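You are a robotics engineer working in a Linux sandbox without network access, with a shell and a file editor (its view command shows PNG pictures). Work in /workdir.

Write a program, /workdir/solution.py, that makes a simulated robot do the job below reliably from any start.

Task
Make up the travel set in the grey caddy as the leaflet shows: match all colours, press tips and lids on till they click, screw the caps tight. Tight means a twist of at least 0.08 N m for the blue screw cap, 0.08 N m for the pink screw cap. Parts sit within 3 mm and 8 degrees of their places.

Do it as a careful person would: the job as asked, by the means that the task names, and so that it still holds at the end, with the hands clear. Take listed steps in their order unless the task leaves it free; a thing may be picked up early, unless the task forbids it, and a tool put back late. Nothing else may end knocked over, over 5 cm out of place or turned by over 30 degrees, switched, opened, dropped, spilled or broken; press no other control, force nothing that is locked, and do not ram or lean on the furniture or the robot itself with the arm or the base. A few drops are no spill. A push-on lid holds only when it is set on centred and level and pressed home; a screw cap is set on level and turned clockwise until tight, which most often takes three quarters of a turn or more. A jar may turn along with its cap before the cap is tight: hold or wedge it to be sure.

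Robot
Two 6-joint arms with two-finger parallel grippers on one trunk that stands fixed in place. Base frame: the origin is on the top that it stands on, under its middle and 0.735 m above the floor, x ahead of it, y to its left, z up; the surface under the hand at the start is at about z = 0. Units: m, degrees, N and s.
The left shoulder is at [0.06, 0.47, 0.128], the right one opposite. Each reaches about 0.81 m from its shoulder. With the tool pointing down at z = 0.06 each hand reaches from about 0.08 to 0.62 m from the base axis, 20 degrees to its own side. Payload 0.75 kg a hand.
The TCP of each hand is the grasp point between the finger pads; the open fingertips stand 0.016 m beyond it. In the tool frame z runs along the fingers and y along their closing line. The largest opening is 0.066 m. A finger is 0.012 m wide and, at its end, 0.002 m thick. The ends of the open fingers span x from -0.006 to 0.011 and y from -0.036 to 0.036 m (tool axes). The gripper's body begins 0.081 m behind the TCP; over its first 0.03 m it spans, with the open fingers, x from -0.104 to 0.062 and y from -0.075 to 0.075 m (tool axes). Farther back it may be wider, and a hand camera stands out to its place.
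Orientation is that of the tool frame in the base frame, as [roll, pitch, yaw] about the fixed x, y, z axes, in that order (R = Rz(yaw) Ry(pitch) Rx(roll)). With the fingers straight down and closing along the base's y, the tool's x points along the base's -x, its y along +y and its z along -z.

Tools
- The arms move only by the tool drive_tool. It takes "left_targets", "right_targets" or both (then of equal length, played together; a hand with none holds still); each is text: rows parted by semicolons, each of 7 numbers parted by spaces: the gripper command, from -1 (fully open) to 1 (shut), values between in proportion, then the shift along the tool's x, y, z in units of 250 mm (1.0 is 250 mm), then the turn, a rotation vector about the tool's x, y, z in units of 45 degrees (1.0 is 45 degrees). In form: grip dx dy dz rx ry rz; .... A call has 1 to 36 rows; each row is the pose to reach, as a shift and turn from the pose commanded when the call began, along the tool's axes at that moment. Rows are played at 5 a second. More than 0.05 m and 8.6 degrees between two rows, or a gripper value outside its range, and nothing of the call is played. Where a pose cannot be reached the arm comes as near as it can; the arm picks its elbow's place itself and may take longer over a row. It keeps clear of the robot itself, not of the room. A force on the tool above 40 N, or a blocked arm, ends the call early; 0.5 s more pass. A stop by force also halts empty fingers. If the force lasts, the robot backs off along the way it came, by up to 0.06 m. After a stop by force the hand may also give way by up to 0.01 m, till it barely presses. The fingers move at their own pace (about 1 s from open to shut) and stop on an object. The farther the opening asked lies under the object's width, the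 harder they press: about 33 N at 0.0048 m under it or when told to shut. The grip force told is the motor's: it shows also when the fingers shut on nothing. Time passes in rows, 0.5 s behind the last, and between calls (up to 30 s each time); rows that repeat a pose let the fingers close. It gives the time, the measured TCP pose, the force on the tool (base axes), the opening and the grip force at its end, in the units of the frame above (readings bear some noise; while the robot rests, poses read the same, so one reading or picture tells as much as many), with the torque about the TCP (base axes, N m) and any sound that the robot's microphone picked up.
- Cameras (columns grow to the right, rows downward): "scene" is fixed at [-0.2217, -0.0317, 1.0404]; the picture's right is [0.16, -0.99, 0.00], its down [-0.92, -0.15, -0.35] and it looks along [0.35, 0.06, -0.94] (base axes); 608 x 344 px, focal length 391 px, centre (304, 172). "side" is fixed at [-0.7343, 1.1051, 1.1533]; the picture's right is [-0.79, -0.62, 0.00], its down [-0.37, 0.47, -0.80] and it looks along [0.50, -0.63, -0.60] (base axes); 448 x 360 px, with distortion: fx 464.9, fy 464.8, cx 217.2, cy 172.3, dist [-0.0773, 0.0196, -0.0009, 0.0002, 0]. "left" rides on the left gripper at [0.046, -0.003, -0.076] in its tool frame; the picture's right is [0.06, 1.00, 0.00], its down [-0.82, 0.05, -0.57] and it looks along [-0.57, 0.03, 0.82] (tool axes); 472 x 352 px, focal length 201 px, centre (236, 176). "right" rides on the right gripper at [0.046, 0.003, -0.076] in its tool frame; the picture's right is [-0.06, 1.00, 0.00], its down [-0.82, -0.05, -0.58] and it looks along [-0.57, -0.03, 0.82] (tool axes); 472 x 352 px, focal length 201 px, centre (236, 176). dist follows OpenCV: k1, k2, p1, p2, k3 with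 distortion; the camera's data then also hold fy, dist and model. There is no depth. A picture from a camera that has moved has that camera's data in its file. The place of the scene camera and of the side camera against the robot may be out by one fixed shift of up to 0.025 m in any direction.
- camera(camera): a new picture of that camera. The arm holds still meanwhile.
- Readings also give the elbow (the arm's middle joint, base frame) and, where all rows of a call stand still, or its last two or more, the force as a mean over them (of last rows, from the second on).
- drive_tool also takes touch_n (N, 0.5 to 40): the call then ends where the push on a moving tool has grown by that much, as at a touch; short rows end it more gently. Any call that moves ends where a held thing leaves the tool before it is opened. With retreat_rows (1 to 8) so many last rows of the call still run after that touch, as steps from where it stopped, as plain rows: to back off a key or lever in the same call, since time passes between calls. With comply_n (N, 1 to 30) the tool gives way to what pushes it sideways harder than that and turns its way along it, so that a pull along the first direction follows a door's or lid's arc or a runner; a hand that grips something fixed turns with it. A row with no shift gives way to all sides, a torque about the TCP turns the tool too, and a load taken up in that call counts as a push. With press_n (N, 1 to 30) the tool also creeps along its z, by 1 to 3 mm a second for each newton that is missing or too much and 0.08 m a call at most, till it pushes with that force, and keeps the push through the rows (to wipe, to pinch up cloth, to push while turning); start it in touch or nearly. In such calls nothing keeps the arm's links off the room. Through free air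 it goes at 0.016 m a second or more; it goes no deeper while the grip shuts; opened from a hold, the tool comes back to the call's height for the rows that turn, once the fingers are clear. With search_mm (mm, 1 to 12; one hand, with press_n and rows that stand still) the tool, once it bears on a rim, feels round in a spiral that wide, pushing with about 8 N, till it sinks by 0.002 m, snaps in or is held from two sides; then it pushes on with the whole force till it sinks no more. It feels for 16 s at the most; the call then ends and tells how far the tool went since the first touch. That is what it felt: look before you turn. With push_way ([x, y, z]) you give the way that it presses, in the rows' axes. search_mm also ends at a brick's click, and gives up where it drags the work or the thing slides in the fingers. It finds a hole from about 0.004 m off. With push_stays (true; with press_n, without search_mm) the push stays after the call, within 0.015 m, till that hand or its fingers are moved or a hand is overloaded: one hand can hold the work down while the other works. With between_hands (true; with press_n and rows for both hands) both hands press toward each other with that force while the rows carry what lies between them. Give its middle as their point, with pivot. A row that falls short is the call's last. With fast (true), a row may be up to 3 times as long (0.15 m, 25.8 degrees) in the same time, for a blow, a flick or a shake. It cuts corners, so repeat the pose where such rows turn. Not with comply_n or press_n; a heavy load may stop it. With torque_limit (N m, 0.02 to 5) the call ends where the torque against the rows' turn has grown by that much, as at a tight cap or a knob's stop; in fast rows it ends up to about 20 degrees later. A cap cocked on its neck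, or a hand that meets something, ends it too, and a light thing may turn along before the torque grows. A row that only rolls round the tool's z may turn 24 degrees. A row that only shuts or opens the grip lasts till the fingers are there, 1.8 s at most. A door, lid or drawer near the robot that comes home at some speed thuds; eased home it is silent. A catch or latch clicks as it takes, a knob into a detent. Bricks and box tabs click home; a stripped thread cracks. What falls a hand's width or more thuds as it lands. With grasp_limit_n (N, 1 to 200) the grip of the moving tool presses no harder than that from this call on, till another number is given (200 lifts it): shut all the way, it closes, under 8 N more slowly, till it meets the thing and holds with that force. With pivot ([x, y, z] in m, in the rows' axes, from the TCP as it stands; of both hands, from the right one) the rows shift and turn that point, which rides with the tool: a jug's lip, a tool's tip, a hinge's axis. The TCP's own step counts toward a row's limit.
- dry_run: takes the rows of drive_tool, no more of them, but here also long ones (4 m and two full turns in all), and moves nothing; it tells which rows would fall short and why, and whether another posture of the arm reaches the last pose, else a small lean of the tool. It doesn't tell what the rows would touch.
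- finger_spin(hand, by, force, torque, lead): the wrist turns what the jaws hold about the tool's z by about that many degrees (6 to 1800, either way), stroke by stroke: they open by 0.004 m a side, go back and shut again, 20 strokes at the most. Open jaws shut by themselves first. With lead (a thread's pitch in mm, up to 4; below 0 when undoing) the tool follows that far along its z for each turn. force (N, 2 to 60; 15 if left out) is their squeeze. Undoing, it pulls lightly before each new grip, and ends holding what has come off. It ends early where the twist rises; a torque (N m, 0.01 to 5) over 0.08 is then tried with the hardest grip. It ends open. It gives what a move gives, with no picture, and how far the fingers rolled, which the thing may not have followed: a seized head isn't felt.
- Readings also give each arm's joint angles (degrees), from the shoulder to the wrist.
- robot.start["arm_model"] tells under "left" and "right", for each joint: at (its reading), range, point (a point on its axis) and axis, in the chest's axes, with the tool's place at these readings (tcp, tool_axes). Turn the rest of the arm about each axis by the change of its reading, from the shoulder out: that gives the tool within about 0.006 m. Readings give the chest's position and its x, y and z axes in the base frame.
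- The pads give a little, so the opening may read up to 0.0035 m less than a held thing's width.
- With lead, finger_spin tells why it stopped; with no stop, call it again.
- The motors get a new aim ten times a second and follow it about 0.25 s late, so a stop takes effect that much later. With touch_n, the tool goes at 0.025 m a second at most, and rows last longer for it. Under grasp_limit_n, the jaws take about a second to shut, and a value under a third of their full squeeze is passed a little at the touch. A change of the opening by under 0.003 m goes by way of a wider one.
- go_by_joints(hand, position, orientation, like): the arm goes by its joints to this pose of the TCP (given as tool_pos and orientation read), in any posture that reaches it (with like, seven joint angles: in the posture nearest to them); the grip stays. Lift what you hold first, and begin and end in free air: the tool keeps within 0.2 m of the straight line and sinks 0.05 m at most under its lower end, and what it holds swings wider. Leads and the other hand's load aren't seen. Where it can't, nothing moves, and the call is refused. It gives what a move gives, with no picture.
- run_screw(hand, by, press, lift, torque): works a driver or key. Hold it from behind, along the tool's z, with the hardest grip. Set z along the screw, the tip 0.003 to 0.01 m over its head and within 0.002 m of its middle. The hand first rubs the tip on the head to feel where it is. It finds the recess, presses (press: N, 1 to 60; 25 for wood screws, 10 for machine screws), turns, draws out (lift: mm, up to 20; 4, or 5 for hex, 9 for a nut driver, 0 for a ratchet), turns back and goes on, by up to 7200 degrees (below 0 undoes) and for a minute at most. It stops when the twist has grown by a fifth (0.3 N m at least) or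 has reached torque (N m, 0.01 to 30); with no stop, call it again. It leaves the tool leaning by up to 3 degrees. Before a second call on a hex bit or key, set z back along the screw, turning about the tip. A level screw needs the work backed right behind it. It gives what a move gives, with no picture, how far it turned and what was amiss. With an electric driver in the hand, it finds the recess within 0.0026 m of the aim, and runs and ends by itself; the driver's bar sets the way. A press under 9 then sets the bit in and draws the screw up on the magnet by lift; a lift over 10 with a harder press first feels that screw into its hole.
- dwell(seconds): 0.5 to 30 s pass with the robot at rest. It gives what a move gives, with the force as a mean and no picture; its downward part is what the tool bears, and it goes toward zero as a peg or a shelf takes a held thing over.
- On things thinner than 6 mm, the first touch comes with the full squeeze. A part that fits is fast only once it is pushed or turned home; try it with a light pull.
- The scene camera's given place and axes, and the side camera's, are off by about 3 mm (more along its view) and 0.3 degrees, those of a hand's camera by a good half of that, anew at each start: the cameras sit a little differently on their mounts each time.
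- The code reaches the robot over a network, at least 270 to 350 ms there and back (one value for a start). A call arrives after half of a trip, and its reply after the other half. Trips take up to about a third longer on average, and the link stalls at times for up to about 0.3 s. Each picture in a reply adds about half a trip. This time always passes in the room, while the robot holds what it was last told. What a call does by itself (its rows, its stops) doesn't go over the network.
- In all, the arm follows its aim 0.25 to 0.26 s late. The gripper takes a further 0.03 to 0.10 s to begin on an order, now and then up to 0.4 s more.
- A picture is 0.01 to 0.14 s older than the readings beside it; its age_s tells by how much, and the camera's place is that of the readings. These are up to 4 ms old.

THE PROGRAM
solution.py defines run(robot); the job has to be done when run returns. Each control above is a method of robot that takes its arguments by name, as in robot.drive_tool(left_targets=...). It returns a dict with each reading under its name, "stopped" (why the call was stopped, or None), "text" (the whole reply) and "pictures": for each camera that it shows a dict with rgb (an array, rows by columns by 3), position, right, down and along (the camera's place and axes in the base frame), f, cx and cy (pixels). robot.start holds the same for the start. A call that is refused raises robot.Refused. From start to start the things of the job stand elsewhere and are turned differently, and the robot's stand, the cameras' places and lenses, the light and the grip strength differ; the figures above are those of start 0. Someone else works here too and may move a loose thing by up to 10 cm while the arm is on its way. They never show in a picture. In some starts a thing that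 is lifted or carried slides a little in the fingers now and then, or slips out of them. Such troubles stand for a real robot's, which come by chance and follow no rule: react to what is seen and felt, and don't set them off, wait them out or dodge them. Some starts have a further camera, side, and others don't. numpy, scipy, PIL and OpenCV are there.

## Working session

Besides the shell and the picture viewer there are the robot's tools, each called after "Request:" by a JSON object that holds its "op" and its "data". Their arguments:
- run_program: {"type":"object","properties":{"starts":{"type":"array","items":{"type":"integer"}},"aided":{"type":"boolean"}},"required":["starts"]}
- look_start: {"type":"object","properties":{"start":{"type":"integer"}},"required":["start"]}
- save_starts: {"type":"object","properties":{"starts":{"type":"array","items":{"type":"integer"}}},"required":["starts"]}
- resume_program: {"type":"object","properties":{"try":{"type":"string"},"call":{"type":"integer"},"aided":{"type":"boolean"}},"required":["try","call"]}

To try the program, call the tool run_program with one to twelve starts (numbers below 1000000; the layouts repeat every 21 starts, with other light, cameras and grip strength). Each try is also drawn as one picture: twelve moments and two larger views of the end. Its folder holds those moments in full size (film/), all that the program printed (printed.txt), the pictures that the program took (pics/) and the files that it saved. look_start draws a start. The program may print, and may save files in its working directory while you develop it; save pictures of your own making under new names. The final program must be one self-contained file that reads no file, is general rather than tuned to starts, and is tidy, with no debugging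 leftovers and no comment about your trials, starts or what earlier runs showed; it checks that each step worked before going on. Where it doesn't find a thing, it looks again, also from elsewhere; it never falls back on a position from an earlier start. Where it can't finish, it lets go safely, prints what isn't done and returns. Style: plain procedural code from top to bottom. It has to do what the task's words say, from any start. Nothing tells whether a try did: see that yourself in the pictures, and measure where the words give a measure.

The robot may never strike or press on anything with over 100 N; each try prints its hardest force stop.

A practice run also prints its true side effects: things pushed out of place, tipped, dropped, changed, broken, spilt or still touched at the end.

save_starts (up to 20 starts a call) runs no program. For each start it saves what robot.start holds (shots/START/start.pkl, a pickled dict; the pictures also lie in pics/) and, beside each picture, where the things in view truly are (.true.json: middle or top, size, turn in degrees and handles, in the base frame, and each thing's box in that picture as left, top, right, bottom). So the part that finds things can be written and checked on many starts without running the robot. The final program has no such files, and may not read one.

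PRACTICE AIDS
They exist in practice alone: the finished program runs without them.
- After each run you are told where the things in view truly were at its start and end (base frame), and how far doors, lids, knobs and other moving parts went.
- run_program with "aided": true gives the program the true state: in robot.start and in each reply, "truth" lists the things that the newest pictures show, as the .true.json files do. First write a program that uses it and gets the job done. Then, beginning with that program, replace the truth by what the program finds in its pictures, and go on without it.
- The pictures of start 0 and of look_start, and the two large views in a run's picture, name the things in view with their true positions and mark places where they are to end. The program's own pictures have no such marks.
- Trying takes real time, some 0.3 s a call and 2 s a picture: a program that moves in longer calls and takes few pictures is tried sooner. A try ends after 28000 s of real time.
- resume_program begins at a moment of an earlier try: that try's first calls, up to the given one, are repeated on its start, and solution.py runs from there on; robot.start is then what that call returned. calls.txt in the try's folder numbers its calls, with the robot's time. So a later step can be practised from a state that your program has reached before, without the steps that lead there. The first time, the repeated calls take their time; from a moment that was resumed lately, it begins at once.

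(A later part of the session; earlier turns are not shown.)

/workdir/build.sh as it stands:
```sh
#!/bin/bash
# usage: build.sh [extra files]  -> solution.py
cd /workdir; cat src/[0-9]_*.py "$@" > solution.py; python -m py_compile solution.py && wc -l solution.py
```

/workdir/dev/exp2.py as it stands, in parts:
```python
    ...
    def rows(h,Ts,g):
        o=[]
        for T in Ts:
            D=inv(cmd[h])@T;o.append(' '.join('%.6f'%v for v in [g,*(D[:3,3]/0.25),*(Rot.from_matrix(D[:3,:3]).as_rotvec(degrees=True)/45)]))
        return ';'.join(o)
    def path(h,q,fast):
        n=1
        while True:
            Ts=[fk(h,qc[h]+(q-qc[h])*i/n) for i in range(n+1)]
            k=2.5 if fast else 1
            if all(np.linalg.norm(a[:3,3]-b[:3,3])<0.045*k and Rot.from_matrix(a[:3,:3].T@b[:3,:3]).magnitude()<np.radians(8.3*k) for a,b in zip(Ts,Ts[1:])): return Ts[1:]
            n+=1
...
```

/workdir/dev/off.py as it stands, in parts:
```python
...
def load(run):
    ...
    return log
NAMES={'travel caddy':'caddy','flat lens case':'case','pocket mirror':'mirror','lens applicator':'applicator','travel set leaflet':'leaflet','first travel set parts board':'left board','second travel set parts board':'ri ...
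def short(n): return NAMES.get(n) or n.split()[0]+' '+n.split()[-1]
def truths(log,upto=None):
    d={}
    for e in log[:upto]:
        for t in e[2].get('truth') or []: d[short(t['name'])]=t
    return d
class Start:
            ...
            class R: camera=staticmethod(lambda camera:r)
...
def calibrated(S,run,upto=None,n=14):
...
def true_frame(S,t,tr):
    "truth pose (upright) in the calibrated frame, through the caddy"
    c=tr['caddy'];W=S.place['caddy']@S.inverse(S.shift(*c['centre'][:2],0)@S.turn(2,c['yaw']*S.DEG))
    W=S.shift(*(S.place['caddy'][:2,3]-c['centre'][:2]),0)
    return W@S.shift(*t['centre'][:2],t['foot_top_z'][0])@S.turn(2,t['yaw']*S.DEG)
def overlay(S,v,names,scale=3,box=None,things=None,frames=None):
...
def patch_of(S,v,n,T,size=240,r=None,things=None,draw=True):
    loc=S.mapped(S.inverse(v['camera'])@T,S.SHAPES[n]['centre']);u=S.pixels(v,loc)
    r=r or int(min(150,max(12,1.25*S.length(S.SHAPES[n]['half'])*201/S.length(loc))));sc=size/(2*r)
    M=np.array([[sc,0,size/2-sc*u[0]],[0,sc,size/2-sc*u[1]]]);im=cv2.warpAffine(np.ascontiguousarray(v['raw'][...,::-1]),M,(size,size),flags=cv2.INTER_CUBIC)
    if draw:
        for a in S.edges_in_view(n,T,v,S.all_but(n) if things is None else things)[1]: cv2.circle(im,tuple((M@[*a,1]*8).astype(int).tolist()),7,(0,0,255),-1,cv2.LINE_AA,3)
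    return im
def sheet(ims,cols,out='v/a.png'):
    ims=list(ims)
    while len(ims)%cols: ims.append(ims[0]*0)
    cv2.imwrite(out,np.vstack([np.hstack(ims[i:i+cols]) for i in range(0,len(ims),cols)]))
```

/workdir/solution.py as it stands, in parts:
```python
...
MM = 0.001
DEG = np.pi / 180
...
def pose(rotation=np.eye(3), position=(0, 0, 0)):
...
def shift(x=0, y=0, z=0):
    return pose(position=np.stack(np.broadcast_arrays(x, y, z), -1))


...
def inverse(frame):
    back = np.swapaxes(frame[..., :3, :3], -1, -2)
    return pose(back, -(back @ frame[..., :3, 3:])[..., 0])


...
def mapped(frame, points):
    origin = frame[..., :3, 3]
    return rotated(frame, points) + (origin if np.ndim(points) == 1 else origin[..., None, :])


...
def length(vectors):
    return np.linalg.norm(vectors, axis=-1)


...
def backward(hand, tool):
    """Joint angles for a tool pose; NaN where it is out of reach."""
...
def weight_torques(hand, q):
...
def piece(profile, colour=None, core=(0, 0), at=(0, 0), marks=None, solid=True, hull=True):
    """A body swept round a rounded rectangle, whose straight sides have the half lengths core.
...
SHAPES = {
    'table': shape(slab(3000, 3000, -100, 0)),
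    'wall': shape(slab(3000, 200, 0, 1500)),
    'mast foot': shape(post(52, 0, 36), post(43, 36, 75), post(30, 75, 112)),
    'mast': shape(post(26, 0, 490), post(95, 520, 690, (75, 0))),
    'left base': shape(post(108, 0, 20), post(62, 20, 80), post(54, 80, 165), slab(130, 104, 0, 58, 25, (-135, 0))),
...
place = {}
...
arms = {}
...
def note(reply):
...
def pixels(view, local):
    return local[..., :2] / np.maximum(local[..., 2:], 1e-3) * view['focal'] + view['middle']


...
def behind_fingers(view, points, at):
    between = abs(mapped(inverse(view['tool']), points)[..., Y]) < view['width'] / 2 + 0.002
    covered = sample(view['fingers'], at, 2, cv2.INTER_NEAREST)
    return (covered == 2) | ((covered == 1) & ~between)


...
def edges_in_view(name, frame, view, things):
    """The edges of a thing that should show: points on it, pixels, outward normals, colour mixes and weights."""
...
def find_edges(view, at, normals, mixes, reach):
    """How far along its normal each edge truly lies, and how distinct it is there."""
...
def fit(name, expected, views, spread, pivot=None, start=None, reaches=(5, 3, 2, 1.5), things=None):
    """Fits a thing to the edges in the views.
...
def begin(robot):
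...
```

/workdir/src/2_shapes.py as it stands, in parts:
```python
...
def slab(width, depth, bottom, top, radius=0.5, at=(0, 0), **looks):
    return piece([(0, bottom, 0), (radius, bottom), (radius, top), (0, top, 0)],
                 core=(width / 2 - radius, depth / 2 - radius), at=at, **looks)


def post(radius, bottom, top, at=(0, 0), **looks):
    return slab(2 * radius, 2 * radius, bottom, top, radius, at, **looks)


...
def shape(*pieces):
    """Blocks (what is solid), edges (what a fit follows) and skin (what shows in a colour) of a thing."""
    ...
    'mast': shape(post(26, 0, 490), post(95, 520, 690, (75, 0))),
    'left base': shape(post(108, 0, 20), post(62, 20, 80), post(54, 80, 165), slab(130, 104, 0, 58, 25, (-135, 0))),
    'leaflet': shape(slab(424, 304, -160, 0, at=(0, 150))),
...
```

```bash
cd /workdir && python - <<'E'
s=open('src/2_shapes.py').read()
s=s.replace("shape(post(108, 0, 20), post(62, 20, 80), post(54, 80, 165), slab(130, 104, 0, 58, 25, (-135, 0)))","shape(slab(228, 216, 0, 84, 97, (-3, 0)), post(53, 84, 165), slab(220, 190, 0, 84, 70, (-90, 0)))")
open('src/2_shapes.py','w').write(s)
E
./build.sh dev/rec.py; cat > t27.py <<'E'
import sys,re;sys.path.insert(0,'dev')
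from off import *
import solution as S
from solution import *
from scipy.spatial.transform import Rotation as R
def aims_of(log):
    "yield hand, list of commanded q, q before, q after"
    S.begin(Start(log));cmd={}
    for i,(n,k,r) in enumerate(log):
        if n=='go_by_joints':
            cmd[k['hand']]=pose(R.from_euler('xyz',k['orientation'],degrees=True).as_matrix(),k['position']);S.note(r)
        elif n=='drive_tool':
            h='left' if 'left_targets' in k else 'right';rows=np.array([[float(x) for x in w.split()] for w in k[h+'_targets'].split(';')])
            q0=arms[h]['q'].copy();S.note(r)
            if cmd.get(h) is None: continue
            T=cmd[h]@pose(R.from_rotvec(rows[:,4:]*45,degrees=True).as_matrix(),rows[:,1:4]*0.25)
            A=backward(h,np.concatenate([cmd[h][None],T]));cmd[h]=T[-1]
            if r['stopped'] or 'out of reach' in r['text']: cmd[h]=None;continue
            yield i,h,A,q0,arms[h]['q'].copy()
if __name__=='__main__':
  for run in sys.argv[1:]:
    log,ref=pickle.load(open('runs/'+run+'/log.pkl','rb'));D={'left':[],'right':[]};prev=None
    for i,h,A,q0,q in aims_of(log):
        if abs(A[-1]-A[0]).max()<1e-5 and prev: D[h].append((prev,A[-1],q0,q))
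        prev=(A[-1]-A[-3]).tolist() if len(A)>2 else None
    for h in D:
        if len(D[h])<6: continue
        w,a,q0,q=(np.array(x) for x in zip(*D[h]));tau=weight_torques(h,q);print(run,h,len(w))
        for j in range(6):
            s=abs(w[:,j])>0.5*DEG;M=np.c_[np.ones(s.sum()),np.sign(w[s,j]),tau[s,j]];y=(q-a)[s,j]/DEG;c=np.linalg.lstsq(M,y,rcond=None)[0]
            print('   ',j,np.round(c,3),'res %.3f'%np.std(y-M@c),'creep %.3f'%np.mean(((q-q0)[s,j]/DEG*np.sign(w[s,j]))))
E
python t27.py 007_start10 007_start5 007_start17 007_start0
```

```text
879 solution.py
007_start10 left 21
    0 [-0.02 -0.31  0.  ] res 0.165 creep 0.040
    1 [ 0.32 -0.54  0.1 ] res 0.152 creep 0.062
    2 [-0.18 -0.4   0.21] res 0.180 creep 0.068
    3 [-0.06 -0.08  0.54] res 0.200 creep 0.053
    4 [ 0.09 -0.05  0.73] res 0.222 creep 0.085
    5 [ 0.05 -0.35 -2.12] res 0.280 creep 0.090
007_start10 right 12
    0 [-0.1  -0.29  0.  ] res 0.199 creep 0.051
    1 [ 0.81 -0.56 -0.02] res 0.203 creep 0.052
    2 [-0.54 -0.53  0.38] res 0.421 creep 0.061
    3 [-0.05 -0.06  0.51] res 0.248 creep 0.055
    4 [0.27 0.07 0.96] res 0.282 creep 0.026
    5 [-0.11 -0.42  1.27] res 0.171 creep 0.085
007_start17 right 11
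    0 [ 0.11 -0.14  0.  ] res 0.262 creep -0.003
    1 [ 0.1   0.1  -0.02] res 0.377 creep 0.029
    2 [ 0.98 -0.31 -0.22] res 0.337 creep 0.069
    3 [0.12 0.21 2.56] res 0.187 creep 0.051
    4 [ 0.2  -0.07  0.68] res 0.254 creep 0.073
    5 [-0.07 -0.32  3.16] res 0.406 creep 0.038
007_start0 left 8
    0 [ 0.08 -0.56  0.  ] res 0.000 creep 0.006
    1 [ 0.03 -0.45  0.1 ] res 0.172 creep 0.024
    2 [-0.29 -0.29  0.25] res 0.133 creep 0.081
    3 [ 0.23 -0.54 -0.04] res 0.066 creep 0.210
    4 [ 0.07 -0.07  0.64] res 0.182 creep 0.065
    5 [-0.3  -0.26  4.58] res 0.299 creep 0.052
```

```bash
cd /workdir && cat >> dev/off.py <<'E'
def closeups(S,runs,kind,near=0.17):
    "yields run, name, views near the part (while it stood where it first stood), truth frame, truth"
    for run in runs:
        log,V=calibrated(S,run);tr=truths(log,V[13]['call']+1)
        for n,t in tr.items():
            if not n.endswith(kind): continue
            T=true_frame(S,t,tr);c=S.mapped(T,S.SHAPES[n]['centre']);vs=[]
            for v in V:
                now=truths(log,v['call']+1).get(n)
                if not now or np.abs(np.subtract(now['centre'],t['centre'])).max()>0.0015: continue
                loc=S.mapped(S.inverse(v['camera']),c);u=S.pixels(v,loc)
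                if 0.03<loc[2] and S.length(loc)<near and 20<u[0]<450 and 10<u[1]<330 and not S.behind_fingers(v,c,u): vs.append(v)
            yield run,n,vs,T,t
E
cat > t28.py <<'E'
import sys;sys.path.insert(0,'dev')
from off import *
import solution as S
from solution import *
ims=[]
for kind in sys.argv[2:]:
  L=[]
  for run,n,vs,T,t in closeups(S,['007_start0','007_start5','007_start10','007_start17'],kind):
    if t['tilt']>3: T=T@shift(z=t['centre'][2]-t['foot_top_z'][0]-SHAPES[n]['centre'][2])
    for v in vs: L.append((length(v['camera'][:3,3]-T[:3,3]),patch_of(S,v,n,T,size=250,things={},draw=False)))
  ims+=[a[1] for a in sorted(L,key=lambda a:a[0])[:int(sys.argv[1])]]
sheet(ims,6)
E
python t28.py 12 tip cap
```

```text
(no output)
```

View /workdir/v/a.png

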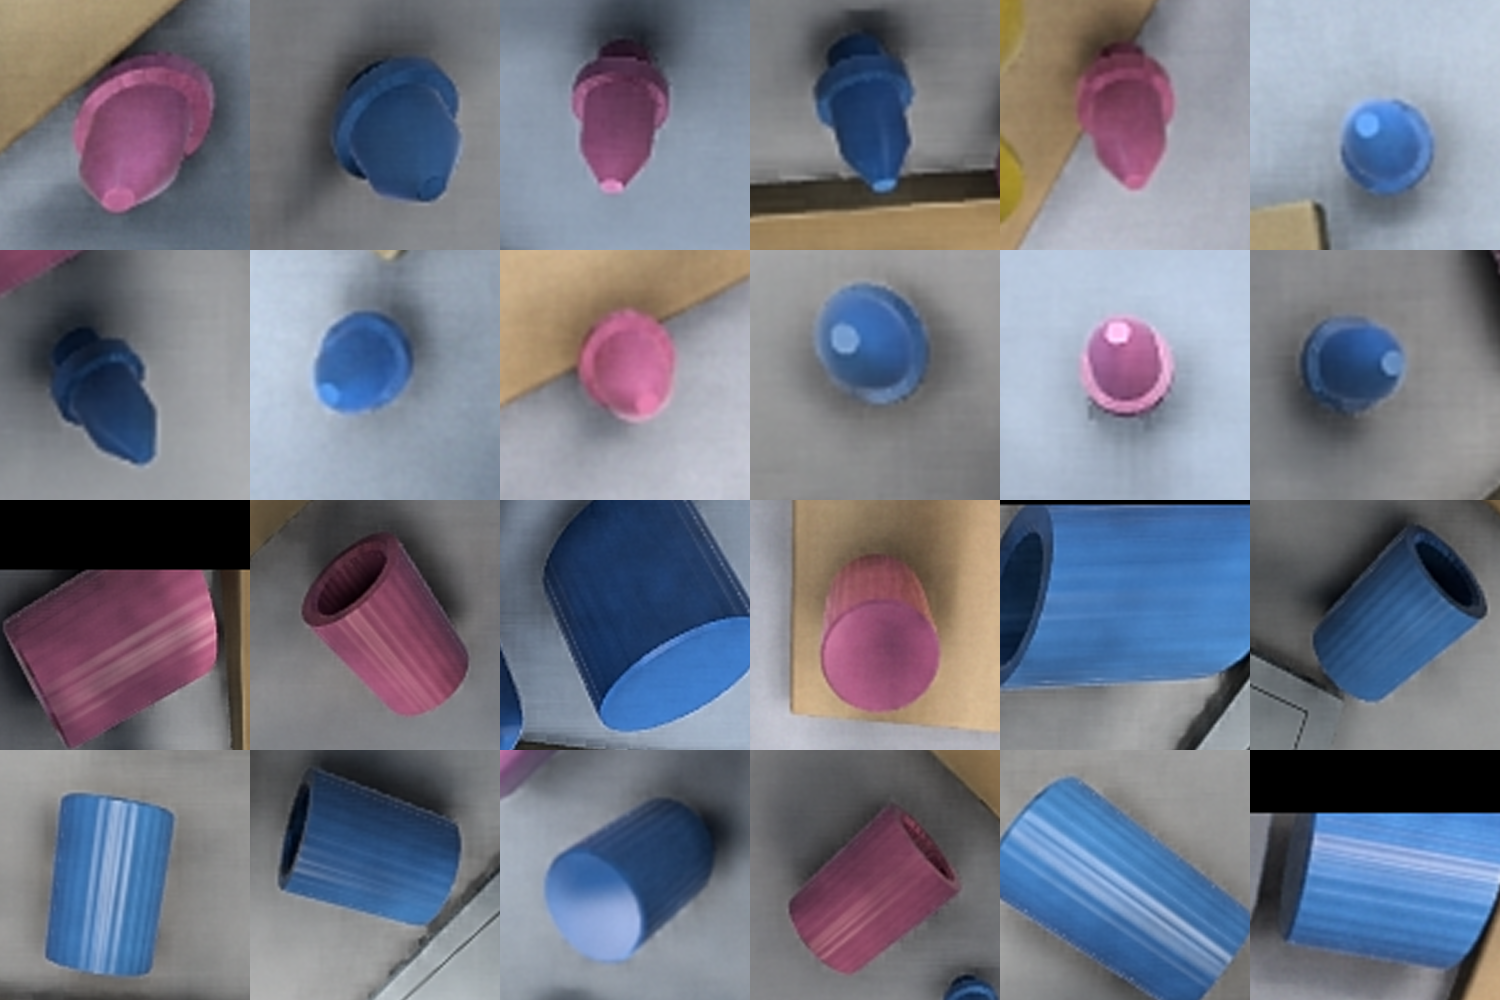

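```bash
cd /workdir && python t28.py 6 bottle case lid mirror applicator
```

```text
(no output)
```

View /workdir/v/a.png

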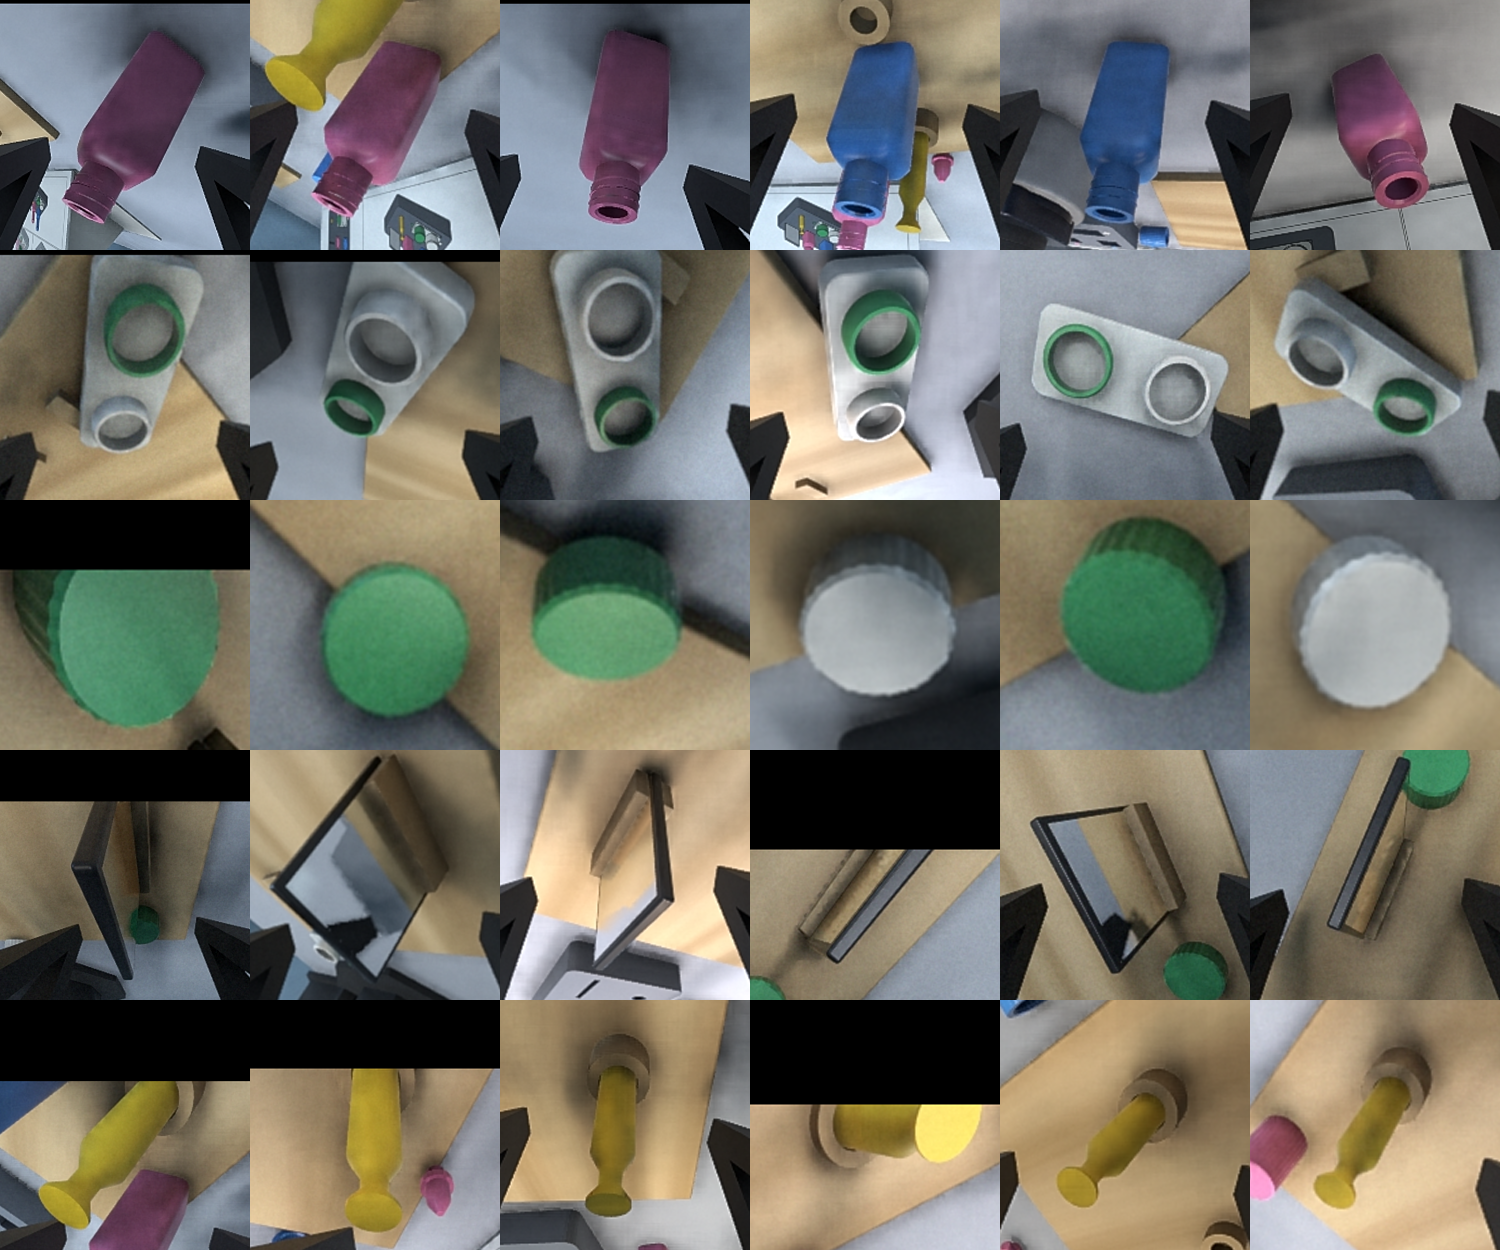

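```bash
cd /workdir && cat > dev/dims.py <<'E'
import sys;sys.path.insert(0,'dev')
from off import *
import solution as S
from solution import *
from scipy.spatial import cKDTree
import copy
def tip(p,c): return shape(piece([(0,0),(p[7],0),(p[0],p[8]),(p[0],p[1]),(p[9],p[1]),(p[9],p[2]),(p[3],p[2]),(p[4],p[5]),(p[6],24),(0,24)],c))
def cap(p,c): return shape(piece([(p[0]-0.4,0),(p[0],0),(p[1],0),(p[1],p[2]),(0,p[2])],c))
def bottle(p,c): return shape(piece([(0,0,0),(p[0]-1,0),(p[0],1),(p[0],p[2]),(p[3],p[4],0),(p[3],66,0),(p[5],66,0),(p[5],62,0)],c,core=(p[1]-p[0],)*2,marks={6:'dark'}))
def lid(p,c): return shape(post(p[0],0,p[1],colour=c))
def case(p,c): return shape(slab(p[0],p[1],0,p[2],p[3],marks={2:'any'}),*[piece([(p[4],p[2]),(p[4],p[5]),(p[6],p[5]),(p[6],p[2]+1)],k,at=(s*p[7],0),marks={2:k}) for k,s in(('green',1),('white',-1))])
def appl(p,c): return shape(piece([(0,0),(p[0],0),(p[0],p[1]),(p[2],p[3]),(p[2],p[4]),(p[5],p[6]),(p[5],60),(0,60)],'yellow'))
K={'tip':(tip,[4.3,7,8.5,5.5,5.3,17,1.6,3.8,1,7.5]),'cap':(cap,[8.5,11.5,31]),'bottle':(bottle,[4,13,46,7.5,52,4.6]),'lid':(lid,[14.5,12]),
   'case':(case,[70,32,8,6,12,17,10,17.5]),'applicator':(appl,[5,44,2.8,50,54,6,58.5])}
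kind=sys.argv[1];fn,p=K[kind];p=np.array(eval(sys.argv[2]) if len(sys.argv)>2 else p,float)+0.013
I=[]
for run,n,vs,T,t in closeups(S,['007_start0','007_start5','007_start10','007_start17'],kind,0.2):
    if t['tilt']>3 or len(vs)<2: continue
    I.append([n,vs,T,true_frame])
    I[-1][3]={k:place[k] for k in('table',)}
    if kind=='applicator': I[-1][3]['left board']=shift(0,0,-0.008)@T@shift(0,-0.065,0)
p0=p.copy()
for it in range(5):
    H=np.diag(1/np.full(len(p),1.5**2));g=H@(p-p0);ims=[];sh=[]
    for inst in I:
        n,vs,T,th=inst;c=n.split()[0];SHAPES[n]=fn(p,c);E=SHAPES[n]['edges'][:,:3]
        dE=np.stack([(fn(p+1e-3*np.eye(len(p))[k],c)['edges'][:,:3]-E)/1e-3 for k in range(len(p))],-1);tree=cKDTree(E)
        f=fit(n,T,vs,(4,4,0.3,.1,.1,5),reaches=(8,6,4,3,2) if it==0 else(3,2),things=th);inst[2]=T=f['pose']
        for v in vs:
            f=fit(n,T,[v],(1,1,0.4,.2,.2,.5),reaches=(3,2,2),things=th);Tv=f['pose'];sh.append(f['share'])
            pts,at,nn,mx,sz=edges_in_view(n,Tv,v,th)
            if len(pts)<20: continue
            al,st=find_edges(v,at,nn,mx,2.5);seen=inverse(v['camera'])@Tv;loc=mapped(seen,pts)
            sl=np.c_[nn,-(nn*loc[:,:2]).sum(1)/loc[:,2]]*201/loc[:,2:]@seen[:3,:3]
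            J=np.c_[np.einsum('ni,nik->nk',sl,dE[tree.query(pts)[1]]),sl*MM];w=sz*st/(1+(al/0.6)**2)/0.25
            A=J.T@(J*w[:,None]);b=-J.T@(w*al);m=len(p);A[m:,m:]+=np.diag([1,1,6.]);X_=A[:m,m:]@np.linalg.inv(A[m:,m:])
            H+=A[:m,:m]-X_@A[m:,:m];g+=b[:m]-X_@b[m:]
            ims.append((length(seen[:3,3]),patch_of(S,v,n,Tv,250,things=th)))
    p=p-np.linalg.solve(H,g)
print(kind,p,np.sqrt(np.diag(np.linalg.inv(H))),'share',np.mean(sh),len(sh))
pickle.dump([a[1] for a in sorted(ims,key=lambda a:a[0])[:6]],open('v/dim_%s.pkl'%kind,'wb'))
E
for k in tip cap bottle; do python dev/dims.py $k; done & for k in lid case applicator; do python dev/dims.py $k; done; wait; python - <<'E'
import sys;sys.path.insert(0,'dev')
from off import *
sheet(sum([pickle.load(open('v/dim_%s.pkl'%k,'rb')) for k in('tip','bottle','case','applicator')],[]),6)
E
```

```text
lid [14.54 11.2 ] [0.02 0.08] share 0.7686135217186768 26
cap [ 8.51 11.4  30.45] [1.5  0.03 0.14] share 0.9770477885513189 7
applicator [ 5.89 43.21  2.79 49.87 54.93  5.46 59.5 ] [0.02 0.13 0.03 0.15 0.13 0.02 0.09] share 0.821742683084711 20Traceback (most recent call last):
  File "/workdir/dev/dims.py", line 27, in <module>
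    dE=np.stack([(fn(p+1e-3*np.eye(len(p))[k],c)['edges'][:,:3]-E)/1e-3 for k in range(len(p))],-1);tree=cKDTree(E)
                  ~~~~~~~~~~~~~~~~~~~~~~~~~~~~~~~~~~~~~~~~~~~~~^~
ValueError: operands could not be broadcast together with shapes (544,3) (512,3) 
Traceback (most recent call last):
  File "/workdir/dev/dims.py", line 27, in <module>
    dE=np.stack([(fn(p+1e-3*np.eye(len(p))[k],c)['edges'][:,:3]-E)/1e-3 for k in range(len(p))],-1);tree=cKDTree(E)
                  ~~~~~~~~~~~~~~~~~~~~~~~~~~~~~~~~~~~~~~~~~~~~~^~
ValueError: operands could not be broadcast together with shapes (386,3) (450,3) 
Traceback (most recent call last):
  File "/workdir/dev/dims.py", line 27, in <module>
    dE=np.stack([(fn(p+1e-3*np.eye(len(p))[k],c)['edges'][:,:3]-E)/1e-3 for k in range(len(p))],-1);tree=cKDTree(E)
                  ~~~~~~~~~~~~~~~~~~~~~~~~~~~~~~~~~~~~~~~~~~~~~^~
ValueError: operands could not be broadcast together with shapes (624,3) (612,3) 
Traceback (most recent call last):
  File "<stdin>", line 3, in <module>
FileNotFoundError: [Errno 2] No such file or directory: 'v/dim_tip.pkl'
```

```bash
cd /workdir && python - <<'E'
s=open('dev/dims.py').read()
s=s.replace("np.stack([(fn(p+1e-3*np.eye(len(p))[k],c)['edges'][:,:3]-E)/1e-3 for k in range(len(p))],-1);tree=cKDTree(E)","np.stack([dk(p,k,c,E) for k in range(len(p))],-1);tree=cKDTree(E)")
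s=s.replace("p0=p.copy()","""p+=np.random.default_rng(0).uniform(0,0.02,len(p))
def dk(p,k,c,E):
    F=fn(p+1e-4*np.eye(len(p))[k],c)['edges'][:,:3];d,i=cKDTree(F).query(E);return (F[i]-E)/1e-4*(d<1e-6)[:,None]
p0=p.copy()""")
open('dev/dims.py','w').write(s)
E
for k in tip bottle; do python dev/dims.py $k; done & for k in case; do python dev/dims.py $k; done; wait; python - <<'E'
import sys;sys.path.insert(0,'dev')
from off import *
sheet(sum([pickle.load(open('v/dim_%s.pkl'%k,'rb')) for k in('tip','bottle','case','applicator')],[]),6)
E
```

```text
case [69.88 31.76  8.34  5.87 11.53 16.74 11.48 18.09] [0.41 0.19 0.56 0.15 0.07 0.52 0.07 0.11] share 0.8552810060882935 3
tip [ 6.16  6.89 10.24  6.9   4.8  18.19  1.45  3.38  4.84  7.16] [0.09 0.14 0.15 0.05 0.07 0.2  0.09 0.12 0.25 0.02] share 0.8329506112242714 31
bottle [ 4.71 12.86 46.28  7.82 54.92  4.64] [0.06 0.02 0.06 0.02 0.35 0.01] share 0.8639810803511101 23
```

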